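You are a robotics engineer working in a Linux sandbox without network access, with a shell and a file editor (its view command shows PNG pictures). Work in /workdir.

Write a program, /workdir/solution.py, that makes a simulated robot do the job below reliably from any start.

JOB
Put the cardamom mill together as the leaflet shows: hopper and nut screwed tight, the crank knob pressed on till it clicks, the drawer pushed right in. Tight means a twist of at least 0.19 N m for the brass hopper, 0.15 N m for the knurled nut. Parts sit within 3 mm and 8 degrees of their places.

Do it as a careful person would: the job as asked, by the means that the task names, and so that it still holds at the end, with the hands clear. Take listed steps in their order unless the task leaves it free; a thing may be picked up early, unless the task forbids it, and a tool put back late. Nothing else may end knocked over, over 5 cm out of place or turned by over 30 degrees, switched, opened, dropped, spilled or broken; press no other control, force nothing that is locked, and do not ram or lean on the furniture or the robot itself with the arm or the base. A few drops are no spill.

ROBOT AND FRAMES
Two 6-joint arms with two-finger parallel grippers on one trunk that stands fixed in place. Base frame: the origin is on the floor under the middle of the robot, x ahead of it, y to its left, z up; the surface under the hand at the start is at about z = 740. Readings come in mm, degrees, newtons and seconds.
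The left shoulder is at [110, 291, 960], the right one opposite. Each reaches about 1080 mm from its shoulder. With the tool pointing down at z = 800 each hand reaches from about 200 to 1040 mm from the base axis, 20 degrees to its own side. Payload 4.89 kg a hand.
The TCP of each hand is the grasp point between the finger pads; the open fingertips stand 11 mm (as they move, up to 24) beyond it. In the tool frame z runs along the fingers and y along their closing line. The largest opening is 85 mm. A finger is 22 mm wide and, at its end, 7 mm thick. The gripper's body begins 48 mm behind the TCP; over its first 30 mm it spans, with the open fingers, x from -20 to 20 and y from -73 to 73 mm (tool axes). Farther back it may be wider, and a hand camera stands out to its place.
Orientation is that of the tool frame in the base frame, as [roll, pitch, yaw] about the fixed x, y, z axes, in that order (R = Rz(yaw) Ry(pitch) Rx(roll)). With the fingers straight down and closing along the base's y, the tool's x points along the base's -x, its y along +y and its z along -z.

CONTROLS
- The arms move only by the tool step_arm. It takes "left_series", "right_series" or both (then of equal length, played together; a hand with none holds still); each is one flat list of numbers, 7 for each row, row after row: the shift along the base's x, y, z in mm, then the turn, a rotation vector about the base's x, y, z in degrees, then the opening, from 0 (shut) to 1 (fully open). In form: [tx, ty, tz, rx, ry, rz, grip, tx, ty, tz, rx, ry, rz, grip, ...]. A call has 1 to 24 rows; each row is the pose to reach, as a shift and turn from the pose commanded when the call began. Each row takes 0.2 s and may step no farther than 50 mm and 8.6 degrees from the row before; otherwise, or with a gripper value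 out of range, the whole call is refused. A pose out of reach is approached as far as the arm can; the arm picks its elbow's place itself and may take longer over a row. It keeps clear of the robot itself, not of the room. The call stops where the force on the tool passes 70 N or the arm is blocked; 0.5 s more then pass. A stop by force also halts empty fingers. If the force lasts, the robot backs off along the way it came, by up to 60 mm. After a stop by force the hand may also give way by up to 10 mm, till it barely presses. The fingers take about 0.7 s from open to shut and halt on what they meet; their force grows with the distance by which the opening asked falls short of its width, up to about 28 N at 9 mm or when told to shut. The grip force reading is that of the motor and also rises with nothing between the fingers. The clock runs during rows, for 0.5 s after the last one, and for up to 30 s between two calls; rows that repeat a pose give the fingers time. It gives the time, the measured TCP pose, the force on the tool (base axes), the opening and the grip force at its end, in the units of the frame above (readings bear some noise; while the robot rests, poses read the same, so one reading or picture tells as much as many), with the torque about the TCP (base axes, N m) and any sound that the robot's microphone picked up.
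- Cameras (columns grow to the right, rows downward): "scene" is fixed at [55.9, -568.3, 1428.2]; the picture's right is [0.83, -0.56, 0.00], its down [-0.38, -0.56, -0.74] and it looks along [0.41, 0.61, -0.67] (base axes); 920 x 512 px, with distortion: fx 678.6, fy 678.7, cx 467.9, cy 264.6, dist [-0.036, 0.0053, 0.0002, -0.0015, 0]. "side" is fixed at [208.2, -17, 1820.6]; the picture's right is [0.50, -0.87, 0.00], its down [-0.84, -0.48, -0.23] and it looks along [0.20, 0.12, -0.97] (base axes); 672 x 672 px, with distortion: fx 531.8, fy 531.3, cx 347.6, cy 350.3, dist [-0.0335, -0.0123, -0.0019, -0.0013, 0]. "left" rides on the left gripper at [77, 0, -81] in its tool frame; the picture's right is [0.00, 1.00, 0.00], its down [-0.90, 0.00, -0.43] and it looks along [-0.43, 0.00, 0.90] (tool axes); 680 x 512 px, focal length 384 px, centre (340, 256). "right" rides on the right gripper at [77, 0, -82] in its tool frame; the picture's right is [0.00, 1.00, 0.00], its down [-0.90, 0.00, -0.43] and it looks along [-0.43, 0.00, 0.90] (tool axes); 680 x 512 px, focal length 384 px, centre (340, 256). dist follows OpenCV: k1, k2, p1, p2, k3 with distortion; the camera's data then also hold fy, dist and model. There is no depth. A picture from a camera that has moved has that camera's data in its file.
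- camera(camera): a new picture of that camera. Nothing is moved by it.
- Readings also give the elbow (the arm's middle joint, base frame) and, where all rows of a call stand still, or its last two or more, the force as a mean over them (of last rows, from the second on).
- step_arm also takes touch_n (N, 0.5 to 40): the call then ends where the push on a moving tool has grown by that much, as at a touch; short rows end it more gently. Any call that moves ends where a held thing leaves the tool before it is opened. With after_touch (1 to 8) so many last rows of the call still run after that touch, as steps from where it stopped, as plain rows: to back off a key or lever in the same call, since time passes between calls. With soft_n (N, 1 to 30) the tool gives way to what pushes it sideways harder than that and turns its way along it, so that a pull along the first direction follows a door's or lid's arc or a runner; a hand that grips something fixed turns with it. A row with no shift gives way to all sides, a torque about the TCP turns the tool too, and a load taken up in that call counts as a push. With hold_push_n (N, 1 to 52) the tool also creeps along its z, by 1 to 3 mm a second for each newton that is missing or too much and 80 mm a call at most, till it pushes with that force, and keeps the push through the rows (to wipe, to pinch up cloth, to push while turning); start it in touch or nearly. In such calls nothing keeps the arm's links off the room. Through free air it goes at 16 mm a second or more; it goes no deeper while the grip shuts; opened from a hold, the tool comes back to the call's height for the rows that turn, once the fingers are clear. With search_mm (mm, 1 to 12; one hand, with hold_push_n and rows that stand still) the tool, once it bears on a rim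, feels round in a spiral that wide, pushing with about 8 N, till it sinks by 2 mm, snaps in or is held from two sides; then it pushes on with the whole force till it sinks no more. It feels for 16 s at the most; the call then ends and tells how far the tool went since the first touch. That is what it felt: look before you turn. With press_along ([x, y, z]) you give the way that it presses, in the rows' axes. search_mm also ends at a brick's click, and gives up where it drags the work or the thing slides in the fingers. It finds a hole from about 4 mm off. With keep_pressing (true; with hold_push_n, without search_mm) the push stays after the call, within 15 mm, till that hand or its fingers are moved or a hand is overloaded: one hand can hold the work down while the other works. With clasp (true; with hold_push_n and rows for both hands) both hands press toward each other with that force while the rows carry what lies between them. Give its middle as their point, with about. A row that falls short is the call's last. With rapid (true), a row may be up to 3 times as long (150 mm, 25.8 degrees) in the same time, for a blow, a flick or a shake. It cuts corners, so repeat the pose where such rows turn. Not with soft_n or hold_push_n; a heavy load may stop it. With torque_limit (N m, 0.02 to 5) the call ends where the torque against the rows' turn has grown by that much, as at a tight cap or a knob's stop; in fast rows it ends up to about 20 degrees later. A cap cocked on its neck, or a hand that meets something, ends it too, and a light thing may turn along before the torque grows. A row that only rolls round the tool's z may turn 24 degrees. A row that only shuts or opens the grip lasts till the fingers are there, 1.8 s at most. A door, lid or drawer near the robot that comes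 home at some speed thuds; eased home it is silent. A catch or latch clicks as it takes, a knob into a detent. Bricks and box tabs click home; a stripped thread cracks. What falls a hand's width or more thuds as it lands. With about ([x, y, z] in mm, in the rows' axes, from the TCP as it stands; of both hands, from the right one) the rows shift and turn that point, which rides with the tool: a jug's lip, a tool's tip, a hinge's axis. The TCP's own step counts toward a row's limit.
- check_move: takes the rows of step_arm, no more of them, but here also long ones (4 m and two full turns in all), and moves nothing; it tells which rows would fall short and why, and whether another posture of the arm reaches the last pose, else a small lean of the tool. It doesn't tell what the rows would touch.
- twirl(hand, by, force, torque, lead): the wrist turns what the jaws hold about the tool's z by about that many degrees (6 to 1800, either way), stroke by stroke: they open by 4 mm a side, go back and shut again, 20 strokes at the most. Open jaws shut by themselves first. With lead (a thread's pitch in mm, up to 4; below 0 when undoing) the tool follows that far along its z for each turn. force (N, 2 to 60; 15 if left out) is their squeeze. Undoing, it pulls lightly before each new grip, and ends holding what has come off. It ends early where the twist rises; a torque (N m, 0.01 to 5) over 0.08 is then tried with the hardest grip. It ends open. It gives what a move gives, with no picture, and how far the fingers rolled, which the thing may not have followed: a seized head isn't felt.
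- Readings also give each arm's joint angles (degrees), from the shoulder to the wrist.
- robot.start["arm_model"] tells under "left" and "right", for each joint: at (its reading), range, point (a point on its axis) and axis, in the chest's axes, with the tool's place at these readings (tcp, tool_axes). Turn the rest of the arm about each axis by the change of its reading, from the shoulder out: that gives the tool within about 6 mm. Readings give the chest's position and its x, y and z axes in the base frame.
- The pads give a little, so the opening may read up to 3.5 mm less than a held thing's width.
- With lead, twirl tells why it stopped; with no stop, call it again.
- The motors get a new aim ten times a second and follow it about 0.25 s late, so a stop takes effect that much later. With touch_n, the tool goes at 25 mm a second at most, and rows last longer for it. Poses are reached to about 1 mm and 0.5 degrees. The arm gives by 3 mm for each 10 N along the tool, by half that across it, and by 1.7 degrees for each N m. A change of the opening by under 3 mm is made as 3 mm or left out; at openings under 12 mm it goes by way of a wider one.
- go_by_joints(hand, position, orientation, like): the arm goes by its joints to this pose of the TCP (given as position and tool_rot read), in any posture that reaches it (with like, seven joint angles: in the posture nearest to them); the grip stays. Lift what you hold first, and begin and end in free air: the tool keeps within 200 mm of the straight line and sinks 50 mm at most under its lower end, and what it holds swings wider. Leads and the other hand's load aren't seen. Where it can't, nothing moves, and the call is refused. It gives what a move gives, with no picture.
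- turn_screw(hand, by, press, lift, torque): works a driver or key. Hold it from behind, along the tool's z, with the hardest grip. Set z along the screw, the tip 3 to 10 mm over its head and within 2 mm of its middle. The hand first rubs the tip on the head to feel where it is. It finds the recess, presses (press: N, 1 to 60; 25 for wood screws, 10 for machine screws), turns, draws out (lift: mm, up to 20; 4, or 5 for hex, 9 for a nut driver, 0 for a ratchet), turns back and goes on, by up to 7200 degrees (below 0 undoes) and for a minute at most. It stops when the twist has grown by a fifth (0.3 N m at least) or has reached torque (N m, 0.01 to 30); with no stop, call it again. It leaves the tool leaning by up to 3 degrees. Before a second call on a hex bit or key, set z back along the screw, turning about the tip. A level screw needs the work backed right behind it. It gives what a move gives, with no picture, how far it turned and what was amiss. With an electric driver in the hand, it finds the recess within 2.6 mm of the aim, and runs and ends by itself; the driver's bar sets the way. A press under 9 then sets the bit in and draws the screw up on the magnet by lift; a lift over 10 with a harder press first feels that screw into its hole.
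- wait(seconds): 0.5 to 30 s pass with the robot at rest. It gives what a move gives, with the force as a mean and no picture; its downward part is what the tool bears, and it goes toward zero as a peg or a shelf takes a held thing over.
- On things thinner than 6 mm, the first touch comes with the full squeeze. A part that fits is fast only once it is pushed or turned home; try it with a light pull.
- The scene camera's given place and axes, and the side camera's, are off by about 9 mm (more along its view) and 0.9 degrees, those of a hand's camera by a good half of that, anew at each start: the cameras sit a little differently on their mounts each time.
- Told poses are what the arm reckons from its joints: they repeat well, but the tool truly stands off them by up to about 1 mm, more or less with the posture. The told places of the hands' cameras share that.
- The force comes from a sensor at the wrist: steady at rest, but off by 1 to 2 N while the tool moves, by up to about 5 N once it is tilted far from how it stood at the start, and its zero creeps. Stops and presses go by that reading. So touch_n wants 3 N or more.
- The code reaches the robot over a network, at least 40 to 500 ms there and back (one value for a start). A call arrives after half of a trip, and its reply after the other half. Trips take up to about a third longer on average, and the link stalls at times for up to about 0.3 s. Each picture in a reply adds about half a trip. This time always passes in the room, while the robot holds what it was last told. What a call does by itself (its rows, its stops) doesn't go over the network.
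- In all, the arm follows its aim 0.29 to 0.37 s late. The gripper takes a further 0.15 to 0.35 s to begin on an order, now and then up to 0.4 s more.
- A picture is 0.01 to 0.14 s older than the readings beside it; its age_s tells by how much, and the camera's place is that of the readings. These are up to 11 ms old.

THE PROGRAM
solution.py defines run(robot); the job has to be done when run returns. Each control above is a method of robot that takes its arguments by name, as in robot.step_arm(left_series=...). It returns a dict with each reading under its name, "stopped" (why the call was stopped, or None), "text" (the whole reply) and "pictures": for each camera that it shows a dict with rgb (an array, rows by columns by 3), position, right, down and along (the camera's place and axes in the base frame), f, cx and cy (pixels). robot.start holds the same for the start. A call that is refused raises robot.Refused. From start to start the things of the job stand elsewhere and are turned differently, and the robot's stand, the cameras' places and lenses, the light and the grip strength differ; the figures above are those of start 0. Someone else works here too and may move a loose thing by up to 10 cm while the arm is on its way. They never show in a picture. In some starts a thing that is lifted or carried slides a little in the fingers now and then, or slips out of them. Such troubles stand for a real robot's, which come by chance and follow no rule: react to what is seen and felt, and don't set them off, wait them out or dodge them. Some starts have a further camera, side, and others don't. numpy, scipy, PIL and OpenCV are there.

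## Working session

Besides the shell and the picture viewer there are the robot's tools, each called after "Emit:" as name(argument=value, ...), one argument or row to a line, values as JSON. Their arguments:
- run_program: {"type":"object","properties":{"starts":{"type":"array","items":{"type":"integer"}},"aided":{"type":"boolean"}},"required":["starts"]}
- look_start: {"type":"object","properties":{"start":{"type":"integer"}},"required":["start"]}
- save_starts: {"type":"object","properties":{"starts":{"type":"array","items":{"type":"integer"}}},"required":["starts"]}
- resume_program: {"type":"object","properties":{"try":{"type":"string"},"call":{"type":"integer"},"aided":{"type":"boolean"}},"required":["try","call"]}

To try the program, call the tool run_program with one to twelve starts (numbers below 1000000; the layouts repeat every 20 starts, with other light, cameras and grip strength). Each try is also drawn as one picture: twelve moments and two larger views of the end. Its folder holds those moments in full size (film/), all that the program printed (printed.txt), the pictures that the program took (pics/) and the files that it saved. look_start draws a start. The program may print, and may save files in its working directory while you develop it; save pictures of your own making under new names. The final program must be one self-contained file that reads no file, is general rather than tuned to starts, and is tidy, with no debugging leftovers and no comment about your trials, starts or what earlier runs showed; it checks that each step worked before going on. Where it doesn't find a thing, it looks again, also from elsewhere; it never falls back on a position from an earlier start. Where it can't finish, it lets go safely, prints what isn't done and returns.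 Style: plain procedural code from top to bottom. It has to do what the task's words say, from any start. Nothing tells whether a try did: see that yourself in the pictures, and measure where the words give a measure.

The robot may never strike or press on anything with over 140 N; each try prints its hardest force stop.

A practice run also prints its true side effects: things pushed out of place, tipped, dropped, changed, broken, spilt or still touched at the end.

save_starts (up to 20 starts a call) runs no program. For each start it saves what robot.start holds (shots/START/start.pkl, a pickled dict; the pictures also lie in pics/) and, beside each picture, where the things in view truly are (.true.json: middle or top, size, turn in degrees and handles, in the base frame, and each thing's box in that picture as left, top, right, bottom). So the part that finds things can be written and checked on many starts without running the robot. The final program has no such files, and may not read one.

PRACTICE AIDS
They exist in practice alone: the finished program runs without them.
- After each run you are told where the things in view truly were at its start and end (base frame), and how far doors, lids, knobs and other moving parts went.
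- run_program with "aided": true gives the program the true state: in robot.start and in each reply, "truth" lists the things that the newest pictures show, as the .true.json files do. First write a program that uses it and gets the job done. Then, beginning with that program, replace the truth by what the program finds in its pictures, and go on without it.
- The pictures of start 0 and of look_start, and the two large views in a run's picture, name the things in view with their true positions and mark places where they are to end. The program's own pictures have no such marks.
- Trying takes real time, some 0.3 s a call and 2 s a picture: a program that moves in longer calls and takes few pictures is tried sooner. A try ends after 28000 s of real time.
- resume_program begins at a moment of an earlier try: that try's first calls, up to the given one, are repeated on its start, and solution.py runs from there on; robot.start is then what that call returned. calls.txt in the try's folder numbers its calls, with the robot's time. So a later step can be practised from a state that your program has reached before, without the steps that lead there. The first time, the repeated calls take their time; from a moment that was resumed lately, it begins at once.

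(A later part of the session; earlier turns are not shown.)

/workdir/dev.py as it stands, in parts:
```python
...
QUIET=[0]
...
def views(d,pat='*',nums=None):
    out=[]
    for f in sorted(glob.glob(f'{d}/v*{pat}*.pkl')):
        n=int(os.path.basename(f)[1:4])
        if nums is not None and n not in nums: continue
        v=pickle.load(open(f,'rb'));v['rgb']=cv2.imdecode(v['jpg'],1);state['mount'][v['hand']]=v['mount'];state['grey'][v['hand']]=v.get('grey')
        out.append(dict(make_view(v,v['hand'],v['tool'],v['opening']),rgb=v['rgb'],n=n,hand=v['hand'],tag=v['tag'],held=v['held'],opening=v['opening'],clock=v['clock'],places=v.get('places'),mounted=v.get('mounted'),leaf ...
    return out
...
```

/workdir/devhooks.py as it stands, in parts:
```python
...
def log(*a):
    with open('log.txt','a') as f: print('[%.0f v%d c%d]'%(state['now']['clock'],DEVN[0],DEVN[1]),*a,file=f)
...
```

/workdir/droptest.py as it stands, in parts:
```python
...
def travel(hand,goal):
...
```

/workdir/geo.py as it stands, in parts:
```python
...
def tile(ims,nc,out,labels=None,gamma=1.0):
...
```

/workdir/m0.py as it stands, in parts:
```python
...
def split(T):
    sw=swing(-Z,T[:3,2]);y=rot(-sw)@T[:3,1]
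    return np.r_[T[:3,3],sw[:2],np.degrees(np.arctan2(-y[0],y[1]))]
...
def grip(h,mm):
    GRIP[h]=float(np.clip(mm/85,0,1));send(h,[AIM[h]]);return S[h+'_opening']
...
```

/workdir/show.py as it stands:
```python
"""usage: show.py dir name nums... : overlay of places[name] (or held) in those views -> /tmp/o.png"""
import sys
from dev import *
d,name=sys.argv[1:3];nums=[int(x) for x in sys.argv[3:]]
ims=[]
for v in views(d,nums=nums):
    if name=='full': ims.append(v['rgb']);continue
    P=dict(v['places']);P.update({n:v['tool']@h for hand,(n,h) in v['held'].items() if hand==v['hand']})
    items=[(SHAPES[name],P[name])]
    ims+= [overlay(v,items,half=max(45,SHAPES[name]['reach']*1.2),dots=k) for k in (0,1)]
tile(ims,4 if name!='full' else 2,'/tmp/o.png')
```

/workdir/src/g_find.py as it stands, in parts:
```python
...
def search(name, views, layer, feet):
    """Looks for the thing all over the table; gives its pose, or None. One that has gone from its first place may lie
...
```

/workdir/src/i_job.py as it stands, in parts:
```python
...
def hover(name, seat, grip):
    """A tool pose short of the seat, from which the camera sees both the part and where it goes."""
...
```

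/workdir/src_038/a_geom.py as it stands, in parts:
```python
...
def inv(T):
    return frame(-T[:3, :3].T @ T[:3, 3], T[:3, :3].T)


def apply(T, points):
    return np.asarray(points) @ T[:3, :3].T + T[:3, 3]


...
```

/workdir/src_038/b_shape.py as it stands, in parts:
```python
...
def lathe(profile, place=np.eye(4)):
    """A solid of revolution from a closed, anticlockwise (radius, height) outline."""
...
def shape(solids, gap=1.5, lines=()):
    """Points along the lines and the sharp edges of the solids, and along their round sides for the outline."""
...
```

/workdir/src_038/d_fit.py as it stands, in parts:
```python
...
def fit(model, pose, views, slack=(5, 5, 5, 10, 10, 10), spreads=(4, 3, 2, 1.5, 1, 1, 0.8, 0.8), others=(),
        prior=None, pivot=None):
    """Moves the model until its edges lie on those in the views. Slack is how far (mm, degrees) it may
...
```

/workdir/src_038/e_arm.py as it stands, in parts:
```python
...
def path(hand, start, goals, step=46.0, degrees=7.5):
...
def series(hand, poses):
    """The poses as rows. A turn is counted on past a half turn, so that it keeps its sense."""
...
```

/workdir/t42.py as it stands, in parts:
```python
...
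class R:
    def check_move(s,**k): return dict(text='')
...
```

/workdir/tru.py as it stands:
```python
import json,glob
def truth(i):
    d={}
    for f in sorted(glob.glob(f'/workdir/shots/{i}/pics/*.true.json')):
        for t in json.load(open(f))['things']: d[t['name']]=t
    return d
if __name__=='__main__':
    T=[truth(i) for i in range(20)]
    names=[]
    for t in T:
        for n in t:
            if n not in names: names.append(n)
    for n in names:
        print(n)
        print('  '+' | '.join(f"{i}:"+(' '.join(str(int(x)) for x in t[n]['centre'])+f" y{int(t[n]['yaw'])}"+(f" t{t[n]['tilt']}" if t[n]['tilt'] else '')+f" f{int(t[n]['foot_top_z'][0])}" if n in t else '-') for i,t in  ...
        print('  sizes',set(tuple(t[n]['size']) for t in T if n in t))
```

View /tmp/o.png

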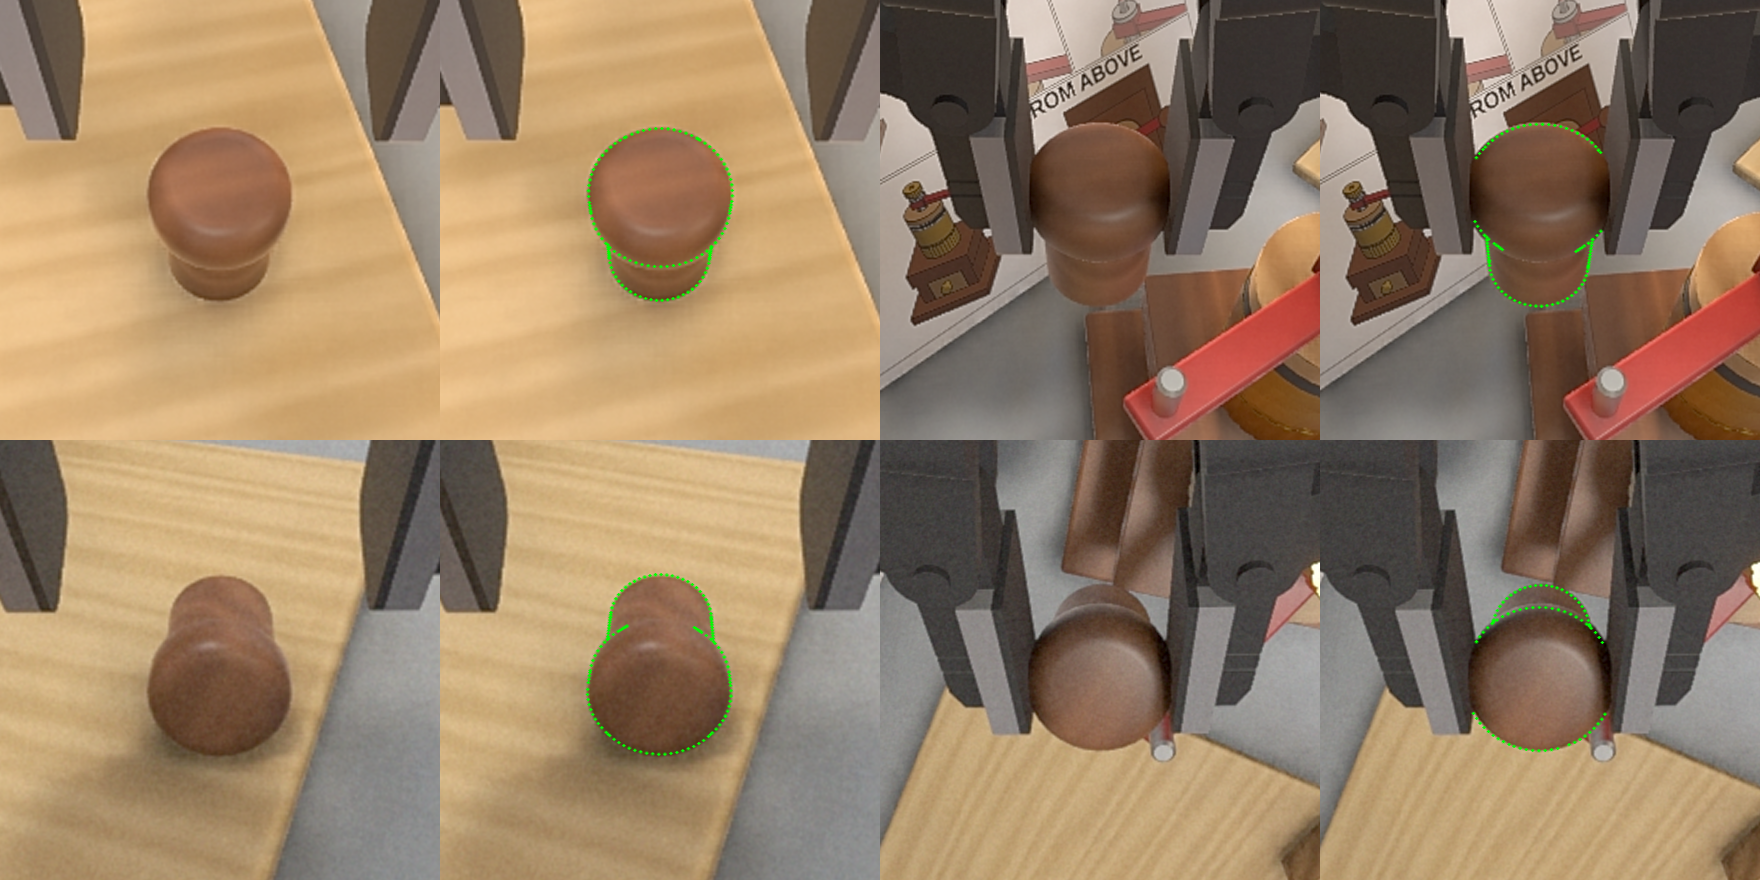

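```bash
cd /workdir; python3 - <<'EOF'
import glob,re,collections,numpy as np
rows=[]
for f in sorted(glob.glob('runs/03[5-9]*/log.txt')):
    L=open(f).read().splitlines()
    for i,l in enumerate(L):
        m=re.search(r'held (.*?) \| \[(.*?)\] \[(.*?)\] (\S+) \| \[(.*?)\] \[(.*?)\] (\S+)',l)
        if m and float(m[7])>float(m[4])+0.06:
            n=0
            for k in L[i+1:]:
                if '==' in k or 'held' in k: break
                n+='] 3 z' in k or '] slide' in k
            rows.append((m[1],float(m[4]),float(m[7]),m[5],m[6],n,f[5:17],l.split()[1]))
for r in sorted(rows): print(*r)
EOF
```

```text
cone burr 0.37 0.58 -2.12  0.53  1.56  -0.01  -0.91 -16.39 1 036_start195 v27
cone burr 0.37 0.59 0.22 0.49 1.63  -0.48  -0.43 -15.66 1 038_start227 v27
cone burr 0.38 0.59 -0.87  0.25  1.19   0.14  -0.54 -14.98 1 035_start181 v24
cone burr 0.38 0.62 -0.6   0.05  0.71  -0.74  -0.48 -16.23 1 037_start200 v27
cone burr 0.38 0.66 -0.01  0.11  1.61  -0.3    0.51 -15.33 1 038_start221 v60
cone burr 0.39 0.6 -1.71 -0.87  1.56   1.22   0.05 -15.72 1 036_start187 v27
cone burr 0.39 0.62 -0.8   0.57  0.56  -0.78  -0.9  -15.68 1 036_start184 v42
cone burr 0.4 0.57  0.17 -0.61 -0.32  -0.17   0.7  -16.26 1 038_start225 v57
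cone burr 0.4 0.68 -1.57  0.26  2.12 -0.53 -1.22 15.63 1 037_start218 v30
cone burr 0.42 0.62  0.36  0.08 -0.16 -0.7   0.88 16.79 1 038_start226 v42
cone burr 0.42 0.63 -1.08  0.38  0.86 -0.15 -0.09 16.24 1 037_start206 v42
cone burr 0.43 0.6 -1.61  0.58  1.65 -0.09  0.1  13.96 1 039_start233 v27
cone burr 0.43 0.63 -0.43  0.09 -0.03  -0.05   0.19 -17.78 1 039_start237 v27
cone burr 0.43 0.65  0.66 -0.46  0.22  0.5  -0.18 16.76 1 039_start236 v45
cone burr 0.43 0.69  0.9  -0.33 -0.45   0.11   1.02 -15.46 1 035_start180 v24
cone burr 0.44 0.68 1.68 0.31 0.33  -0.38   0.84 -16.14 1 039_start235 v27
cone burr 0.47 0.73 -0.54  0.52 -0.24 -0.32  0.72 15.3  1 036_start193 v41
cone burr 0.49 0.7  1.03  0.41 -0.12  2.65 -0.09 16.37 1 039_start239 v27
cone burr 0.57 0.63 -1.3  -0.1   1.18 -0.26 -0.5  10.07 1 036_start194 v30
cone burr 0.61 0.73 -0.58 -0.11 -0.11  -9.34  -0.24 -16.69 1 036_start190 v27
crank 0.41 0.63 0.62 0.45 2.79 -0.09  3.29 -1.01 1 037_start203 v60
crank 0.48 0.62 -0.11 -0.22  3.22 -0.29  0.65 -0.79 1 036_start194 v60
crank 0.59 0.67 -1.13 -0.57  0.83  1.47 -2.45  0.65 1 036_start184 v90
crank 0.71 0.78  1.51  0.96 -2.59 -2.29  0.92 -0.24 1 037_start200 v57
crank 0.75 0.83  0.82 -0.5  -1.74  3.05 -1.28 -0.16 1 035_start180 v54
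drawer 0.52 0.7  1.2  -0.2   2.29  0.07  4.26 -0.03 1 037_start205 v144
hopper 0.35 0.62 -0.46 -0.46  3.55  0.12 -0.39  0.1  1 037_start218 v42
knob 0.29 0.77 11.    0.63 -3.13 -0.43 26.82  1.18 1 037_start211 v77
knob 0.54 0.64  1.   -0.11 -1.45  0.64 -1.45 -0.11 6 036_start183 v82
knob 0.55 0.73  4.19  0.25 -0.6  -0.52 10.41  0.51 2 038_start226 v143
knob 0.6 0.72  1.4  -0.44 -2.82 -0.11 -1.83 -0.4  1 035_start191 v88
knob 0.61 0.7  1.39  0.74 -2.01 -0.5  -1.56  0.27 6 037_start206 v121
knob 0.61 0.84  2.14  0.1  -3.29 -0.09  8.21  0.59 1 037_start212 v77
knob 0.64 0.76  1.35 -0.22 -1.68 -0.33 -1.33  0.23 10 038_start226 v142
knob 0.66 0.74  0.94 -0.14 -2.12  0.06 -1.52 -0.16 3 038_start227 v165
knob 0.67 0.84  0.5   1.72 -1.69 -1.12  1.63  6.44 1 039_start230 v172
knob 0.69 0.76  0.65 -0.54 -0.48  0.57  1.59 -0.74 1 037_start205 v91
knob 0.69 0.84  1.2   0.36 -2.58 -0.34 -1.87  0.45 10 037_start211 v76
knob 0.71 0.78  1.28  0.34 -2.42 -0.16 -1.75  0.82 1 035_start180 v73
knob 0.72 0.81 3.18 0.04 3.31  0.21 11.49 -0.9  10 038_start225 v246
knob 0.72 0.83  3.56 -0.32  3.83  0.53 12.47 -0.78 10 035_start185 v73
knob 0.73 0.82  0.36 -0.09 -0.56  0.14  1.12 -0.07 1 035_start189 v103
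knob 0.75 0.85 3.92 0.24 3.22 -0.21 11.67 -0.13 10 036_start197 v91
knob 0.76 0.88  1.13  0.13 -1.6   0.02 -1.76 -0.35 2 037_start218 v97
knob 0.76 0.89  1.16 -0.24 -1.96  0.13 -1.61 -0.58 4 035_start198 v109
knob 0.85 0.91  0.21 -0.36 -0.72  0.37 -0.87  0.25 1 039_start238 v202
lid 0.27 0.72 -0.   -0.6  -7.22  0.04  0.09 -0.95 1 037_start206 v96
lid 0.46 0.7 -0.06 -0.26 -2.81 -0.04 -0.31  0.7  1 039_start238 v114
nut 0.53 0.6 -1.06  0.01  1.64 0.12 1.   0.04 1 039_start233 v135
nut 0.55 0.62 -0.97 -0.31  1.58 -0.45  0.95 -0.37 1 037_start205 v84
ring burr 0.62 0.75 -1.41 -0.01  2.37  0.46 -0.1  -0.35 1 035_start185 v30
shaft 0.42 0.74 -7.21  0.88  8.34 11.24 -7.64 11.1  10 038_start221 v36
```

```bash
cd /workdir; cat > t44.py <<'EOF'
import sys
from dev import *
QUIET[0]=1
data=[]
for d in sorted(glob.glob('runs/03[5-9]*')):
    fs=sorted(glob.glob(d+'/v*knob_put*'))
    if not fs: continue
    n=int(os.path.basename(fs[0])[1:4]);vs=views(d,nums=[n-3,n-2,n-1,n]);v=vs[-1]
    name,held=v['held'][v['hand']]
    data.append((d,dict(v,camera=inv(v['tool'])@v['camera']),held,vs[:-1],vs[-2]['places']['knob']))
def model(a,b,h,c=12.5,e=9.5):
    return shape([lathe([(3.5,0),(a,0),(a,19),(b,24.9),(b,29.7),(c+b-13.75,32+h-33.7),(e+b-13.75,h),(0,h),(0,20),(3.5,20)])],1.2)
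for par in [(11.2,13.75,33.7),(11.4,13.75,33.7),(11.2,13.95,33.7),(11.4,13.95,33.7),(11.4,13.95,34),(11.3,13.85,34),(11.2,13.75,34),(11.5,14,34)]:
    M=model(*par);out=[]
    for d,own,held,vs,P in data:
        pads=apply(inv(held),Z*15)
        p,s=fit(M,held,[own],(1.5,0.7,0.4,1,2,3),pivot=pads)
        q,b=fit(M,held,[own],(2,0.5,2,2,5,5),pivot=pads)
        out.append([held[2,2]<-0.95,s,b,*(q-held)[:3,3],fit(M,P,vs,(2,2,2,3,3,3))[1]])
    o=np.array(out);u=o[:,0]>0
    print(par,'upright',u.sum(),o[u,1:].mean(0),'lying',o[~u,1:].mean(0))
EOF
python3 t44.py
```

```text
(11.2, 13.75, 33.7) upright 17 [ 0.68  0.74  0.86 -0.14 -1.18  0.82] lying [ 0.79  0.81  0.48 -0.09 -0.45  0.78]
(11.4, 13.75, 33.7) upright 17 [ 0.68  0.71  0.32 -0.09 -0.64  0.82] lying [ 0.81  0.82  0.04 -0.08  0.18  0.79]
(11.2, 13.95, 33.7) upright 17 [ 0.72  0.75  0.59 -0.15 -0.61  0.74] lying [ 0.8   0.82  0.19 -0.09 -0.17  0.75]
(11.4, 13.95, 33.7) upright 17 [ 0.72  0.74  0.1  -0.11 -0.2   0.74] lying [ 0.82  0.84 -0.2  -0.07  0.4   0.76]
(11.4, 13.95, 34) upright 17 [ 0.73  0.74 -0.09 -0.11  0.17  0.75] lying [ 0.79  0.83 -0.32 -0.07  0.76  0.75]
(11.3, 13.85, 34) upright 17 [ 0.72  0.74  0.3  -0.13 -0.36  0.78] lying [ 0.79  0.82  0.03 -0.08  0.33  0.77]
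(11.2, 13.75, 34) upright 17 [ 0.69  0.74  0.71 -0.14 -0.92  0.81] lying [ 0.77  0.78  0.37 -0.08 -0.09  0.79]
(11.5, 14, 34) upright 17 [ 0.72  0.73 -0.4  -0.09  0.51  0.73] lying [ 0.77  0.84 -0.61 -0.08  1.14  0.73]
```

```bash
cd /workdir; grep -n "washer\|nudge" runs/039_start234/log.txt | grep -v still | sed -n 14,50p | cut -c1-220; grep -n "cabinet\|board" runs/039_start234/log.txt | grep -v still | head -8| cut -c1-200; python3 show.py runs/039_start234 full 110 113 117 121
```

```text
222:[927 v107 c233] == washer pick cpu 198
223:[942 v109 c235] flips washer [0.76]
224:[942 v109 c235] close washer [ 382.95 -131.21  743.81] yaw 94.0 tilt [-0.05 27.37] 0.76 unlike 1.1
225:[942 v109 c235] route washer left True pick [ 382.93 -118.81  766.62  -28.54   -0.05  -48.16] place [511.12   4.02 935.66   0.    -0.    -3.4 ] 1.0
226:[948 v110 c237] close washer [ 383.07 -131.14  743.92] yaw 93.2 tilt [ 0.   27.17] 0.84 unlike 1.1
227:[953 v110 c239] gripped washer 20.0 off [-0.34 -0.36 -1.88] F [-1.1  0.6  5.9]
228:[955 v110 c240] == washer put cpu 199
230:[959 v110 c241] TROUBLE washer the washer slipped out
238:[1018 v122 c258] flips washer [0.56]
239:[1018 v122 c258] search washer [629.68 140.91 739.51] yaw -1.3 tilt [-0.43  0.98] 0.71 before 0.18 [0.35 0.35 0.03 0.02 0.02] [-0.    0.03 -0.13]
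240:[1018 v122 c258] == washer pick cpu 208
241:[1018 v122 c258] TROUBLE washer there is no way to take the washer as it lies
249:[1085 v134 c274] flips washer [0.56]
250:[1085 v134 c274] search washer [629.72 140.69 739.47] yaw 0.0 tilt [-2.06  0.25] 0.71 before 0.18 [0.34 0.34 0.06 0.05 0.05] [-0.01  0.03 -0.17]
251:[1085 v134 c274] == washer pick cpu 218
252:[1085 v134 c274] == washer nudge cpu 219
253:[1085 v134 c274] TROUBLE washer there is no way to take the washer as it lies
261:[1152 v146 c290] flips washer [0.55]
262:[1152 v146 c290] search washer [629.67 140.64 739.66] yaw -10.0 tilt [-0.25  1.65] 0.70 before 0.18 [0.36 0.35 0.05 0.02 0.01] [-0.01  0.03 -0.03]
263:[1152 v146 c290] == washer pick cpu 226
264:[1152 v146 c290] == washer nudge cpu 227
265:[1152 v146 c290] TROUBLE washer there is no way to take the washer as it lies
273:[1217 v158 c306] flips washer [0.57]
274:[1217 v158 c306] search washer [629.71 140.68 739.18] yaw 0.3 tilt [-1.82  0.26] 0.72 before 0.18 [0.36 0.29 0.03 0.02 0.01] [-0.01  0.03 -0.15]
275:[1217 v158 c306] == washer pick cpu 236
276:[1217 v158 c306] == washer nudge cpu 237
277:[1217 v158 c306] TROUBLE washer there is no way to take the washer as it lies
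285:[1285 v170 c322] flips washer [0.54]
286:[1285 v170 c322] search washer [629.79 140.71 739.93] yaw -1.7 tilt [-3.63  1.04] 0.69 before 0.18 [0.35 0.35 0.04 0.03 0.02] [-0.01  0.03 -0.03]
287:[1285 v170 c322] == washer pick cpu 246
288:[1285 v170 c322] == washer nudge cpu 247
289:[1285 v170 c322] TROUBLE washer there is no way to take the washer as it lies
297:[1351 v182 c338] flips washer [0.56]
298:[1351 v182 c338] search washer [629.83 140.81 739.25] yaw -8.4 tilt [-0.88  1.67] 0.71 before 0.18 [0.36 0.36 0.04 0.02 0.01] [-0.01  0.03 -0.07]
299:[1351 v182 c338] == washer pick cpu 254
300:[1351 v182 c338] == washer nudge cpu 255
301:[1351 v182 c338] TROUBLE washer there is no way to take the washer as it lies
4:[60 v12 c17] flips draining board [0.58 0.32]
5:[60 v12 c17] search draining board [ 454.77 -225.81  737.13] yaw -89.9 tilt [-0.13 -0.22] 0.58 before 0.18 [0.3  0.22 0.22 0.17 0.16] [ 0.18 -0.28  0.2 ]
6:[60 v12 c17] flips bamboo board [0.56]
7:[60 v12 c17] search bamboo board [455.69 224.74 737.09] yaw 92.7 tilt [-0.31  0.35] 0.56 before 0.18 [0.29 0.2  0.2  0.17] [ 0.15 -0.31  0.1 ]
8:[60 v12 c17] flips cabinet [1.01 1.22]
9:[60 v12 c17] search cabinet [510.65   4.09 739.3 ] yaw -83.9 tilt [ 0.04 -0.03] 0.67 before 0.18 [0.35 0.13 0.1  0.03] [ 0.38 -0.24 -0.68]
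33:[75 v15 c20] == cabinet cpu 49
34:[118 v17 c23] cabinet [510.59   4.1  739.25] yaw -84.0 tilt [ 0. -0.] 0.61 moved [-0.02 -0.06 -0.75]
```

View /tmp/o.png

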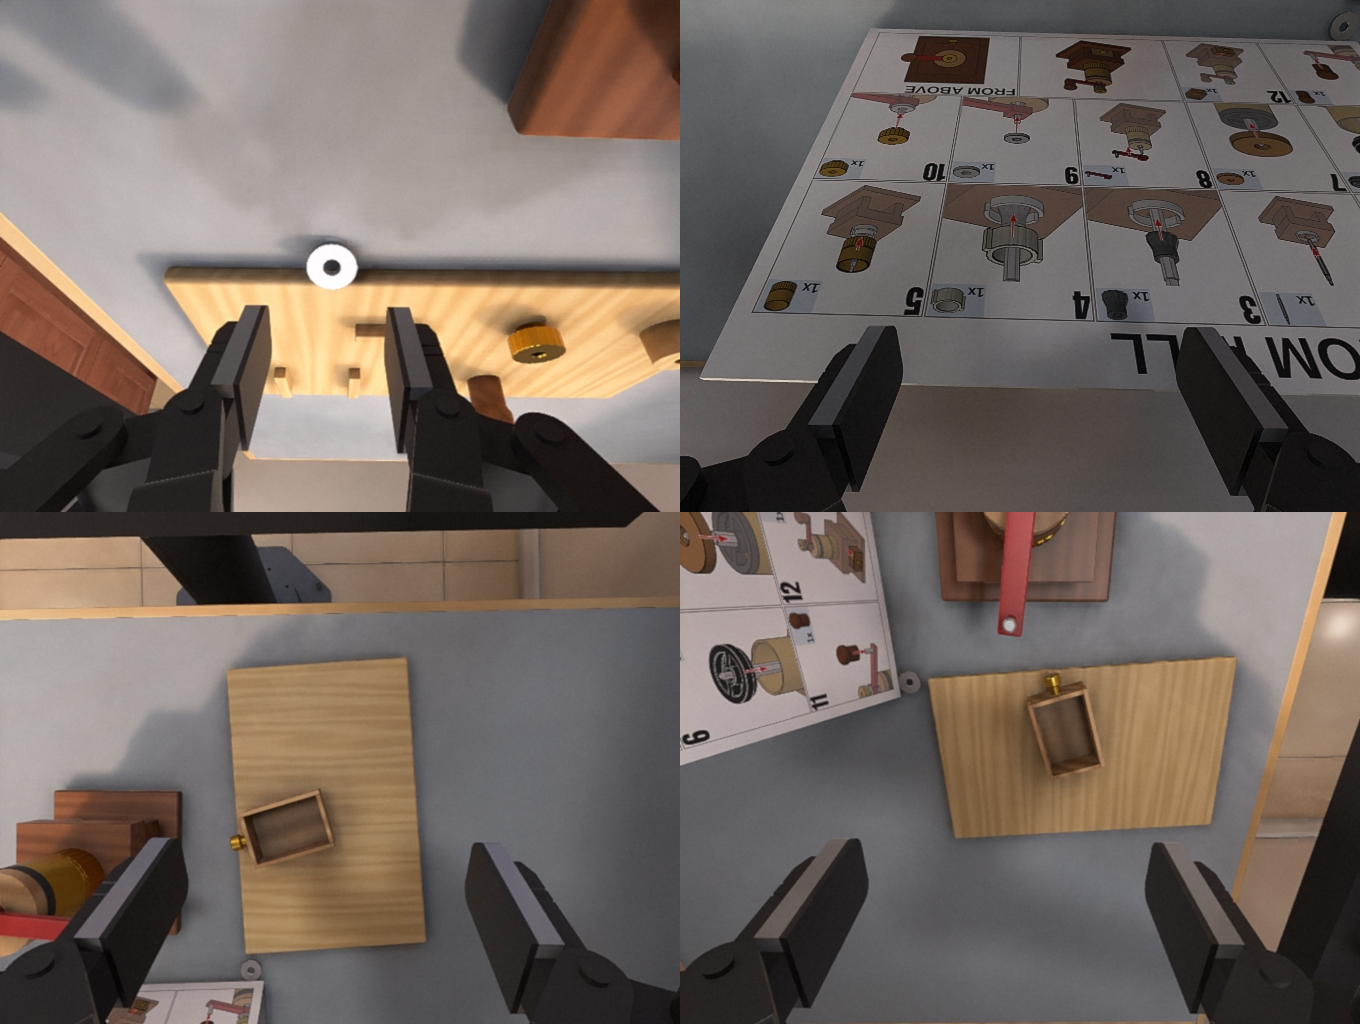

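```bash
cd /workdir; grep -n "held up" -B12 -A8 runs/039_start233/log.txt | cut -c1-330; ls runs/039_start233 | grep -v "^v"; head -5 runs/039_start233/calls.txt | cut -c1-300; cat t42.py
```

```text
280-[1282 v138 c308] cabinet [616.53  28.38 738.95] yaw -179.3 tilt [0.   0.01] 0.69 moved [ 0.11 -0.71 -0.08]
281-[1282 v138 c308] kept/swept | [-11.57 -72.35 177.73] 0.49 | [-11.58 -71.11 181.92] 0.59
282-[1282 v138 c308] crank [ -0.59  -1.58 159.62] yaw -98.9 tilt [-0.37 -0.94] heading 81.8 0.59
283-[1282 v138 c308] inspect nut [  0.11  -2.1  175.98] yaw 88.2 tilt [-0.18  0.5 ] far 0.5 score 0.60
284-[1282 v138 c308] == knob pick cpu 246
285-[1294 v140 c311] flips knob [0.74 0.27]
286-[1294 v140 c311] close knob [ 556.42 -245.9   761.04] yaw 99.9 tilt [ 4.51 56.44] 0.74 unlike 1.1
287-[1294 v140 c311] route knob right True pick [ 559.23 -210.73  779.36  -41.04    3.28   54.75] place [620.38  88.63 940.72  33.82 -21.35  25.71] 0.0
288-[1300 v141 c313] close knob [ 556.44 -245.9   761.03] yaw 97.8 tilt [ 4.28 56.46] 0.78 unlike 0.8
289-[1305 v141 c315] gripped knob 27.3 off [ 0.16 -0.2   0.08] F [ 1.3 -0.2  0.9]
290-[1307 v141 c316] == knob put cpu 248
291-[1311 v141 c317]    call step_arm stopped in row 15 (right hand): the force on the tool passed its limit at 97 N (the readings are from after the stop); the commanded pose is now the measured one []
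292:[1311 v141 c317] TROUBLE knob the right arm was held up
293-[1328 v141 c322] == knob pick cpu 249
294-[1340 v143 c325] flips knob [0.73 0.26]
295-[1340 v143 c325] close knob [ 555.56 -224.31  750.48] yaw 1.3 tilt [0.6  0.13] 0.73 unlike 0.7
296-[1340 v143 c325] route knob right True pick [ 555.74 -224.27  791.44    0.     -0.      9.33] place [627.16  99.36 944.01   0.    -0.   102.55] 0.0
297-[1348 v144 c327] close knob [ 555.57 -224.29  750.54] yaw 1.4 tilt [0.67 0.16] 0.79 unlike 0.5
298-[1353 v144 c329] gripped knob 27.6 off [ 0.23 -0.2   0.2 ] F [0. 0. 1.]
299-[1355 v144 c330] == knob put cpu 256
300-[1360 v145 c331] held knob | [ 0.42 -0.19 -0.12] [-0.    0.33  0.01] 0.77 | [ 0.81 -0.24 -1.27] [-0.1  -1.61 -0.43] 0.81
calls.txt
film
film.png
log.txt
pics
printed.txt
solution.py
1 0.1 s check_move
2 2.8 s step_arm
3 2.9 s check_move
4 6.3 s step_arm
5 8.9 s step_arm
from dev import *
d='runs/039_start233'
v=views(d,nums=[141])[0];places.update(v['places']);mounted.update(v['mounted']);SHAPES['leaflet']=v['leaflet']
state['breadth']=max([600]+[abs(places[name][1,3])+390 for name in FURNITURE if name in places])
for k,p in places.items(): print(k,ps(p))
r=choose_route('knob');hand,grip,goal,_=r
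print(hand,grip['lean'],to_numbers(hand,goal@grip['pose']))
pose=places.pop('knob');start=shift(0,0,25)@pose@grip['pose']
state['aim']={hand:start};state['held']={hand:('knob',inv(grip['pose']))};state['grip']={hand:0};state['now']={hand+'_opening':27.3}
class R:
    def check_move(s,**k): return dict(text='')
state['robot']=R()
import dev
def mv(hand,*goals,step=46.,degrees=7.5):
    maps=room(places)
    for i,p in enumerate(path(hand,start,goals,step,degrees)):
        f,b=hand_points(27)
        print(i+1,to_numbers(hand,p),'fing %.0f body %.0f'%(above(maps[2],apply(p,f)).min(),above(maps[2],apply(p,b)).min()),'arm %.0f'%above(maps[50],arm_points(hand,p)[0]).min())
dev.move=mv
travel(hand,hover('knob',goal,grip['pose']))
```

```bash
cd /workdir; awk '$2>1298 && $2<1330' runs/039_start233/calls.txt; python3 t42.py 2>&1 | tail -45 | cut -c1-170
```

```text
555 1299.7 s step_arm
556 1299.8 s camera
557 1303.0 s step_arm
558 1305.3 s step_arm
559 1307.0 s step_arm
560 1307.2 s check_move
561 1311.1 s step_arm
562 1311.4 s check_move
563 1317.0 s step_arm
564 1321.1 s step_arm
565 1322.5 s step_arm
566 1323.9 s step_arm
567 1324.0 s check_move
568 1328.3 s step_arm
bamboo board [505.36 270.69 740.  ] yaw 87.4 tilt [0. 0.]
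cabinet [616.53  28.38 738.95] yaw -179.3 tilt [0.   0.01]
leaflet [738.14 137.9  740.  ] yaw -88.5 tilt [0. 0.]
drawer [392.85 276.39 749.72] yaw -166.5 tilt [ 0.2  -0.08]
shaft [616.53  28.39 794.95] yaw 80.6 tilt [ 0.01 -0.  ]
cone burr [616.57  28.59 815.98] yaw 81.2 tilt [-0.51 -0.72]
ring burr [616.49  27.7  815.49] yaw 1.1 tilt [-0.44 -0.16]
hopper [616.9   27.97 815.24] yaw 141.2 tilt [-0.43  0.5 ]
bearing ring [616.4   27.87 867.28] yaw -0.6 tilt [0.64 0.19]
lid [616.54  28.01 882.12] yaw -88.9 tilt [-0.18  0.09]
crank [617.11  30.   898.57] yaw 81.8 tilt [0.37 0.95]
draining board [ 508.16 -174.84  740.  ] yaw -90.1 tilt [0. 0.]
washer [617.5   29.83 911.99] yaw 60.6 tilt [-3.08  3.93]
nut [616.41  30.52 914.93] yaw -91.1 tilt [ 0.19 -0.49]
knob [ 556.42 -245.9   761.04] yaw 99.9 tilt [ 4.51 56.44]
right -40 [620.38  88.63 940.72  33.82 -21.35  25.71]
1 [ 559.23 -210.73  836.5   -41.04    3.28   54.75] fing 62 body 103 arm 85
2 [ 559.23 -210.73  868.64  -41.04    3.28   54.75] fing 94 body 135 arm 117
3 [ 559.23 -210.73  868.64  -41.04    3.28   54.75] fing 94 body 135 arm 117
4 [ 564.2  -185.43  871.48  -35.43    1.43   52.38] fing 95 body 135 arm 116
5 [ 569.17 -160.12  873.93  -29.81   -0.42   50.01] fing 96 body 144 arm 132
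6 [ 574.13 -134.82  875.96  -24.2    -2.26   47.64] fing 98 body 155 arm 144
7 [ 579.1  -109.52  877.54  -18.58   -4.11   45.27] fing 99 body 165 arm 116
8 [584.07 -84.22 884.33 -12.97  -5.96  42.9 ] fing 110 body 134 arm 129
9 [586.55 -71.56 916.11 -10.16  -6.88  41.71] fing 147 body 168 arm 163
10 [589.04 -58.91 947.88  -7.35  -7.81  40.53] fing 170 body 195 arm 196
11 [594.   -33.61 987.93  -1.74  -9.65  38.16] fing 147 body 186 arm 236
12 [ 598.97   -8.31 1004.29    3.88  -11.5    35.79] fing 88 body 162 arm 289
13 [ 603.94   17.   1004.29    9.49  -13.35   33.42] fing 53 body 125 arm 284
14 [ 608.91   42.3  1004.29   15.11  -15.2    31.05] fing 50 body 120 arm 277
15 [ 613.87   67.6  1003.73   20.72  -17.04   28.68] fing 75 body 109 arm 267
16 [ 618.84   92.9  1000.42   26.34  -18.89   26.32] fing 71 body 101 arm 252
17 [623.81 118.21 992.03  31.95 -20.74  23.95] fing 65 body 100 arm 230
18 [625.46 126.64 991.43  33.82 -21.35  23.16] fing 69 body 97 arm 225
19 [625.46 126.64 991.43  33.82 -21.35  23.16] fing 69 body 97 arm 225
20 [625.46 126.64 972.72  33.82 -21.35  23.16] fing 51 body 78 arm 206
```

```bash
cd /workdir; cat > solution.py <<'EOF'
def run(robot):
    print(robot.start["text"])
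    for c in ("scene","side","right","left"):
        try: robot.camera(camera=c)
        except Exception as e: print(c,e)
EOF
```

```text
(no output)
```

Emit:
resume_program(
  try="039_start233",
  call=561,
)

```text
start 233: the program ran to its end; ended at 1312 s after 4 calls; force stops 1, the hardest at 97 N; side effects: mill knob is still touched; mill nut is still touched; picture: runs/040_start233/film.png
truly, at the start (base frame, mm): mill cabinet middle [618.0, 28.0, 783.0], turned -170.0 degrees; mill shaft middle [615.0, -133.0, 815.0], turned -90.0 degrees; cone burr middle [499.0, -280.0, 753.0], turned -16.0 degrees; ring burr middle [666.0, 228.0, 757.0], turned 115.0 degrees; bearing ring middle [540.0, 262.0, 757.0], turned 15.0 degrees; hopper lid middle [494.0, 345.0, 755.0], turned 171.0 degrees; crank arm middle [386.0, -263.0, 762.0], turned -33.0 degrees; thick washer middle [465.0, -133.0, 760.0], turned -90.0 degrees; mill drawer middle [391.0, 285.0, 767.0], turned -166.0 degrees; brass hopper middle [576.0, 376.0, 776.0], turned -77.0 degrees; knurled nut middle [541.0, -167.0, 757.0], turned -107.0 degrees; crank knob middle [549.0, -230.0, 763.0], turned -92.0 degrees; draining board middle [505.0, -175.0, 753.0], turned -90.0 degrees; bamboo board middle [506.0, 270.0, 745.0], turned -93.0 degrees; leaflet middle [838.0, 138.0, 873.0], turned -88.0 degrees
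truly, at the end (base frame, mm): mill cabinet middle [618.0, 28.0, 783.0], turned -179.0 degrees; bearing ring middle [619.0, 30.0, 876.0], turned -1.0 degrees; hopper lid middle [620.0, 30.0, 888.0], turned -148.0 degrees; crank arm middle [625.0, 65.0, 911.0], turned 81.0 degrees; thick washer middle [620.0, 32.0, 914.0], turned -19.0 degrees; mill drawer middle [391.0, 285.0, 767.0], turned -166.0 degrees; brass hopper middle [618.0, 28.0, 845.0], turned -34.0 degrees; knurled nut middle [621.0, 32.0, 923.0], turned 35.0 degrees; crank knob middle [588.0, -36.0, 908.0], turned 4.0 degrees; draining board middle [509.0, -174.0, 753.0], turned -90.0 degrees; leaflet middle [838.0, 138.0, 873.0], turned -88.0 degrees; bamboo board middle [506.0, 270.0, 745.0], turned -93.0 degrees
clock: 1311.1
left_position: [469.8, 480.2, 1200.1]
left_tool_rot: [-179.9, 0.2, -179.8]
left_contact_force: [-0.4, 0.7, -1.0]
left_torque: [-0.11, -0.07, 0.07]
left_opening: 45.3
left_grip_force: 0.0
left_joint angles: [-27.3, -12.9, 0.0, 93.0, 80.2, 89.8, -27.2]
left_elbow: [-21.0, 369.9, 1374.0]
right_position: [588.8, -13.6, 919.4]
right_tool_rot: [-173.3, -51.4, -99.9]
right_contact_force: [-1.3, -3.5, 5.3]
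right_torque: [0.27, -0.09, -0.11]
right_opening: 27.3
right_grip_force: 37.7
right_joint angles: [38.5, 51.1, 0.0, 52.8, 64.8, 127.0, -31.2]
right_elbow: [314.1, -208.0, 1227.1]
right joints allow a turn about the tool's z of: [200.0, -140.0]
chest position: [-0.2, -0.1, 959.9]
chest axes: [[1.0, 0.0, 0.0002], [0.0, 1.0, 0.0], [-0.0002, 0.0, 1.0]]
stops so far: 1, the hardest at 97 N
stopped in row 15 (right hand): the force on the tool passed its limit at 97 N (the readings are from after the stop); the commanded pose is now the measured one
```

```bash
cd /workdir; ls runs/040_start233 runs/040_start233/pics runs/040_start233/film; python3 - <<'EOF'
import cv2,glob,numpy as np
from geo import tile
ims=[cv2.resize(cv2.imread(f),(900,600))[...,::-1] for f in sorted(glob.glob('runs/040_start233/pics/*.png'))[-4:]]
tile(ims,2,'/tmp/o.png')
EOF
```

```text
runs/040_start233:
calls.txt
film
film.png
pics
printed.txt
solution.py

runs/040_start233/film:
00_0s.png
01_39s.png
02_101s.png
03_147s.png
04_194s.png
05_270s.png
06_370s.png
07_546s.png
08_687s.png
09_964s.png
10_1160s.png
11_1312s.png

runs/040_start233/pics:
613_scene.json
613_scene.png
614_side.json
614_side.png
615_right.json
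615_right.png
616_left.json
616_left.png
```

View /tmp/o.png

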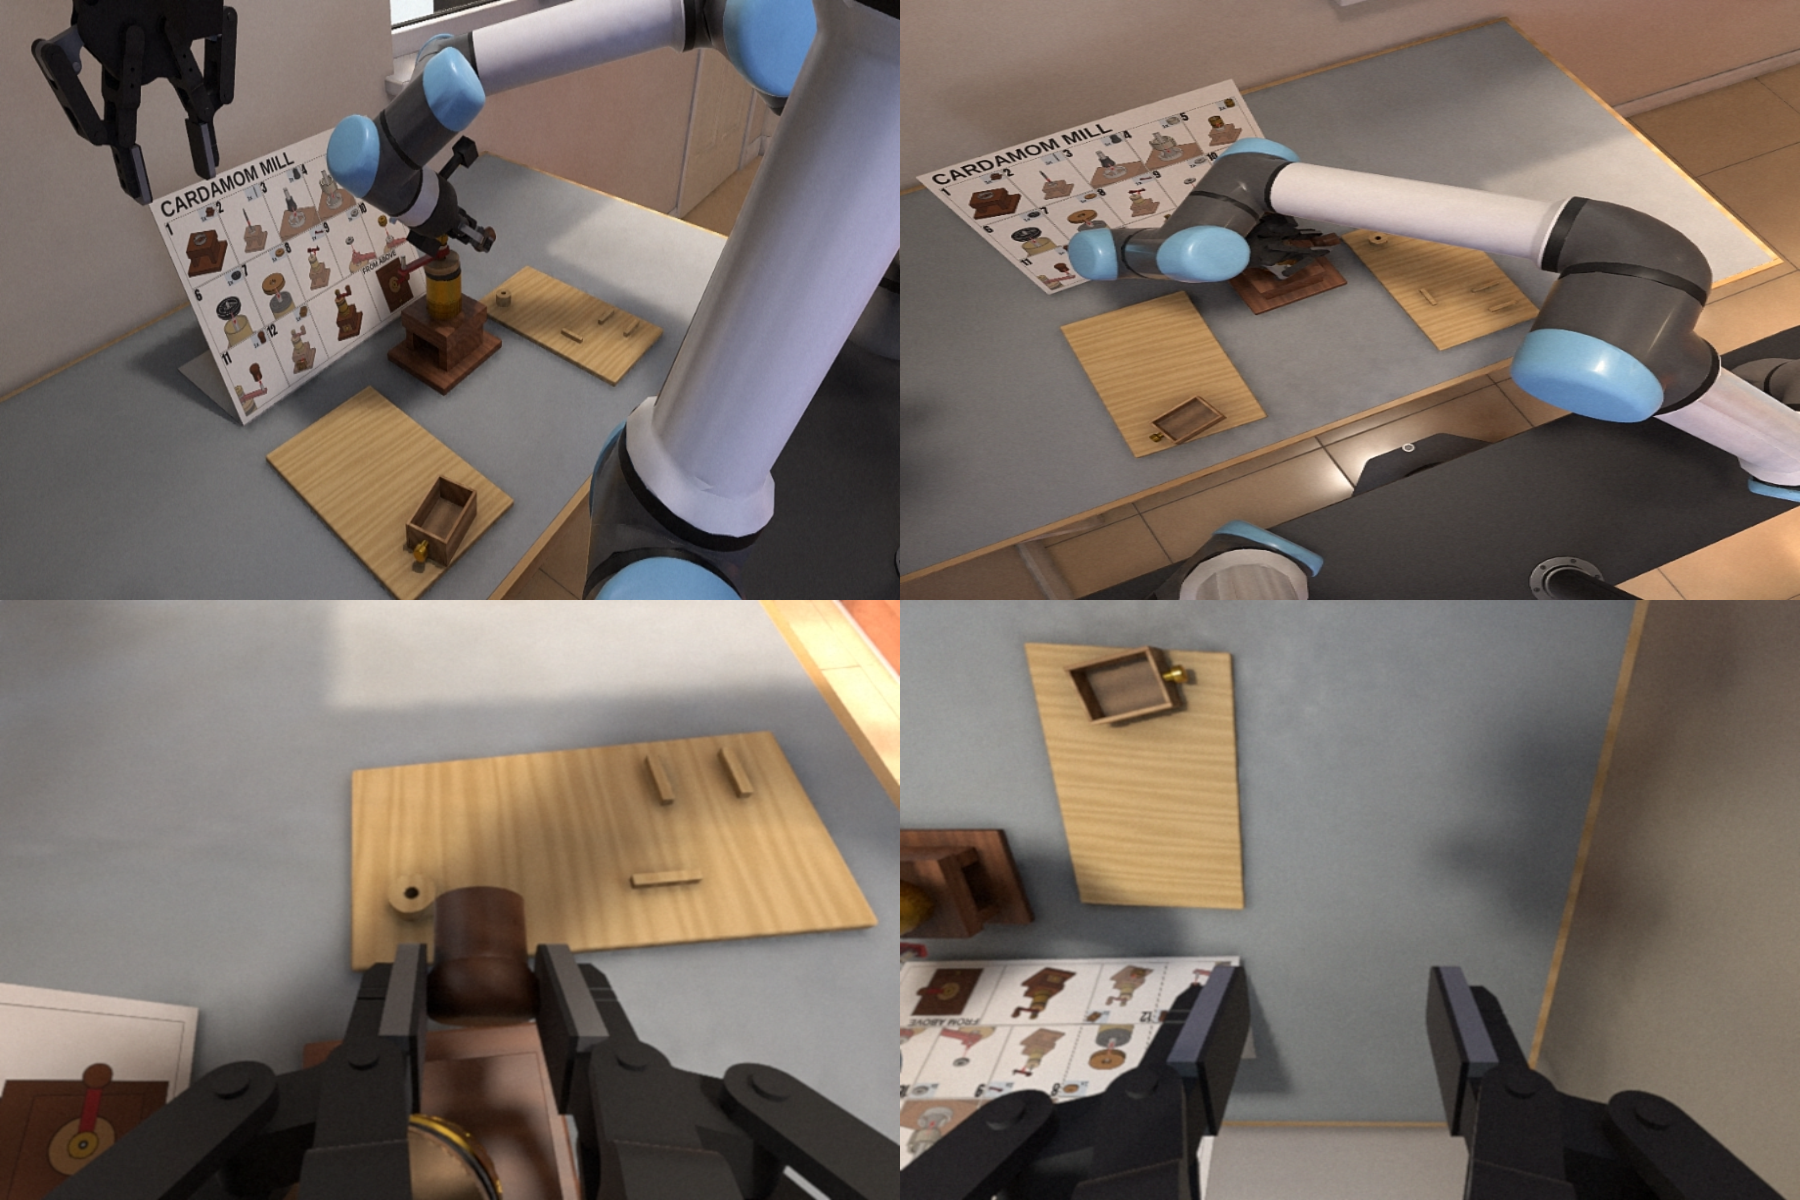

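```bash
cd /workdir; cat >> t42.py <<'EOF'
def mv2(hand,*goals,step=46.,degrees=7.5):
    P=path(hand,start,goals,step,degrees);rows=series(hand,P+P[-1:]*2)['right_series']
    print(np.reshape(rows,(-1,7)))
    open('solution.py','w').write(f'''rows={[round(x,3) for x in rows]}
def run(robot):
    print(robot.wait(seconds=0.5)["text"])
    print(robot.check_move(right_series=rows)["text"])
    r=robot.step_arm(right_series=rows[:7*12])
    print(r["text"])
''')
dev.move=mv2
travel(hand,hover('knob',goal,grip['pose']))
print(Rotation.from_matrix(start[:3,:3]).as_euler('xyz',degrees=True))
EOF
python3 t42.py | tail -24
```

```text
20 [625.46 126.64 972.72  33.82 -21.35  23.16] fing 51 body 78 arm 206
[[  0.     0.    32.14   0.    -0.    -0.     0.  ]
 [  0.     0.    64.27   0.    -0.    -0.     0.  ]
 [  0.     0.    64.27   0.    -0.    -0.     0.  ]
 [  4.97  25.3   67.11   5.47  -4.21  -2.66   0.  ]
 [  9.93  50.61  69.56  11.04  -7.92  -5.26   0.  ]
 [ 14.9   75.91  71.59  16.71 -11.17  -7.8    0.  ]
 [ 19.87 101.21  73.17  22.44 -14.01 -10.26   0.  ]
 [ 24.84 126.51  79.97  28.23 -16.46 -12.61   0.  ]
 [ 27.32 139.17 111.74  31.15 -17.55 -13.73   0.  ]
 [ 29.8  151.82 143.51  34.08 -18.55 -14.81   0.  ]
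 [ 34.77 177.12 183.57  39.96 -20.31 -16.85   0.  ]
 [ 39.74 202.42 199.93  45.88 -21.76 -18.66   0.  ]
 [ 44.71 227.73 199.93  51.82 -22.94 -20.22   0.  ]
 [ 49.67 253.03 199.93  57.78 -23.88 -21.48   0.  ]
 [ 54.64 278.33 199.37  63.74 -24.63 -22.38   0.  ]
 [ 59.61 303.64 196.05  69.71 -25.22 -22.89   0.  ]
 [ 64.57 328.94 187.67  75.68 -25.71 -22.95   0.  ]
 [ 66.23 337.37 187.07  77.66 -25.86 -22.87   0.  ]
 [ 66.23 337.37 187.07  77.66 -25.86 -22.87   0.  ]
 [ 66.23 337.37 168.36  77.66 -25.86 -22.87   0.  ]
 [ 66.23 337.37 168.36  77.66 -25.86 -22.87   0.  ]
 [ 66.23 337.37 168.36  77.66 -25.86 -22.87   0.  ]]
[180.   -41.17 -94.57]
```

Emit:
resume_program(
  try="039_start233",
  call=560,
)

```text
start 233: the program ran to its end; ended at 1312 s after 3 calls; force stops 0; side effects: mill knob is still touched; picture: runs/041_start233/film.png
truly, at the start (base frame, mm): mill cabinet middle [618.0, 28.0, 783.0], turned -170.0 degrees; mill shaft middle [615.0, -133.0, 815.0], turned -90.0 degrees; cone burr middle [499.0, -280.0, 753.0], turned -16.0 degrees; ring burr middle [666.0, 228.0, 757.0], turned 115.0 degrees; bearing ring middle [540.0, 262.0, 757.0], turned 15.0 degrees; hopper lid middle [494.0, 345.0, 755.0], turned 171.0 degrees; crank arm middle [386.0, -263.0, 762.0], turned -33.0 degrees; thick washer middle [465.0, -133.0, 760.0], turned -90.0 degrees; mill drawer middle [391.0, 285.0, 767.0], turned -166.0 degrees; brass hopper middle [576.0, 376.0, 776.0], turned -77.0 degrees; knurled nut middle [541.0, -167.0, 757.0], turned -107.0 degrees; crank knob middle [549.0, -230.0, 763.0], turned -92.0 degrees; draining board middle [505.0, -175.0, 753.0], turned -90.0 degrees; bamboo board middle [506.0, 270.0, 745.0],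 turned -93.0 degrees; leaflet middle [838.0, 138.0, 873.0], turned -88.0 degrees
truly, at the end (base frame, mm): mill cabinet middle [617.0, 28.0, 783.0], turned -179.0 degrees; mill shaft middle [618.0, 29.0, 861.0], turned 74.0 degrees; cone burr middle [617.0, 28.0, 829.0], turned 14.0 degrees; ring burr middle [618.0, 28.0, 827.0], turned -179.0 degrees; bearing ring middle [617.0, 29.0, 875.0], turned 0.0 degrees; hopper lid middle [617.0, 29.0, 887.0], turned -148.0 degrees; crank arm middle [622.0, 63.0, 911.0], turned 82.0 degrees; thick washer middle [617.0, 30.0, 914.0], turned -19.0 degrees; mill drawer middle [391.0, 285.0, 767.0], turned -166.0 degrees; brass hopper middle [617.0, 28.0, 845.0], turned -34.0 degrees; knurled nut middle [617.0, 30.0, 923.0], turned 35.0 degrees; crank knob middle [603.0, -11.0, 980.0], turned -97.0 degrees; draining board middle [509.0, -174.0, 753.0], turned -90.0 degrees; leaflet middle [838.0, 138.0, 873.0], turned -88.0 degrees; bamboo board middle [506.0, 270.0, 745.0], turned -93.0 degrees
clock: 1308.3
left_position: [470.0, 480.2, 1199.9]
left_tool_rot: [-179.9, 0.2, -179.9]
left_contact_force: [0.0, 0.5, -1.5]
left_mean force: [0.07, 0.34, -1.34]
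left_torque: [-0.08, 0.0, 0.05]
left_opening: 45.3
left_grip_force: 0.0
left_joint angles: [-27.3, -12.9, 0.0, 93.0, 80.2, 89.8, -27.2]
left_elbow: [-21.0, 369.9, 1374.0]
right_position: [559.2, -211.0, 804.1]
right_tool_rot: [-180.0, -41.1, -94.5]
right_contact_force: [1.2, -0.6, 0.5]
right_mean force: [1.21, -0.58, 0.4]
right_torque: [0.04, 0.11, -0.11]
right_opening: 27.3
right_grip_force: 38.0
right_joint angles: [23.4, 35.8, 0.0, 99.8, 113.5, 125.5, -54.9]
right_elbow: [286.1, -315.0, 1305.1]
chest position: [0.0, -0.1, 959.9]
chest axes: [[1.0, 0.0, 0.0], [0.0, 1.0, 0.0], [0.0, 0.0, 1.0]]
every row is in reach
clock: 1311.6
left_position: [469.9, 480.0, 1200.0]
left_tool_rot: [-179.9, 0.2, -179.9]
left_contact_force: [-0.1, 0.2, -1.1]
left_torque: [-0.05, -0.03, 0.05]
left_opening: 45.3
left_grip_force: 0.0
left_joint angles: [-27.3, -12.9, 0.0, 93.0, 80.2, 89.8, -27.2]
left_elbow: [-21.0, 369.9, 1374.0]
right_position: [598.6, -9.2, 1004.3]
right_tool_rot: [-171.7, 9.1, -117.3]
right_contact_force: [1.0, 0.0, -0.2]
right_torque: [-0.02, 0.15, 0.0]
right_opening: 27.3
right_grip_force: 37.8
right_joint angles: [26.5, 20.6, 0.0, 90.0, 122.8, 91.4, -35.7]
right_elbow: [191.0, -347.1, 1358.2]
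right joints allow a turn about the tool's z of: [210.0, -140.0]
chest position: [0.0, -0.2, 959.9]
chest axes: [[1.0, 0.0, 0.0], [0.0, 1.0, 0.0001], [0.0, -0.0001, 1.0]]
```

```bash
cd /workdir; sed -i 's/rows\[:7\*12\]/rows/; s/print(robot.wait(seconds=0.5)\["text"\])/pass/; s/print(r\["text"\])/print([l for l in r["text"].splitlines() if not l.startswith(("left","chest"))])/' solution.py; tail -5 solution.py
```

```text
def run(robot):
    pass
    print(robot.check_move(right_series=rows)["text"])
    r=robot.step_arm(right_series=rows)
    print([l for l in r["text"].splitlines() if not l.startswith(("left","chest"))])
```

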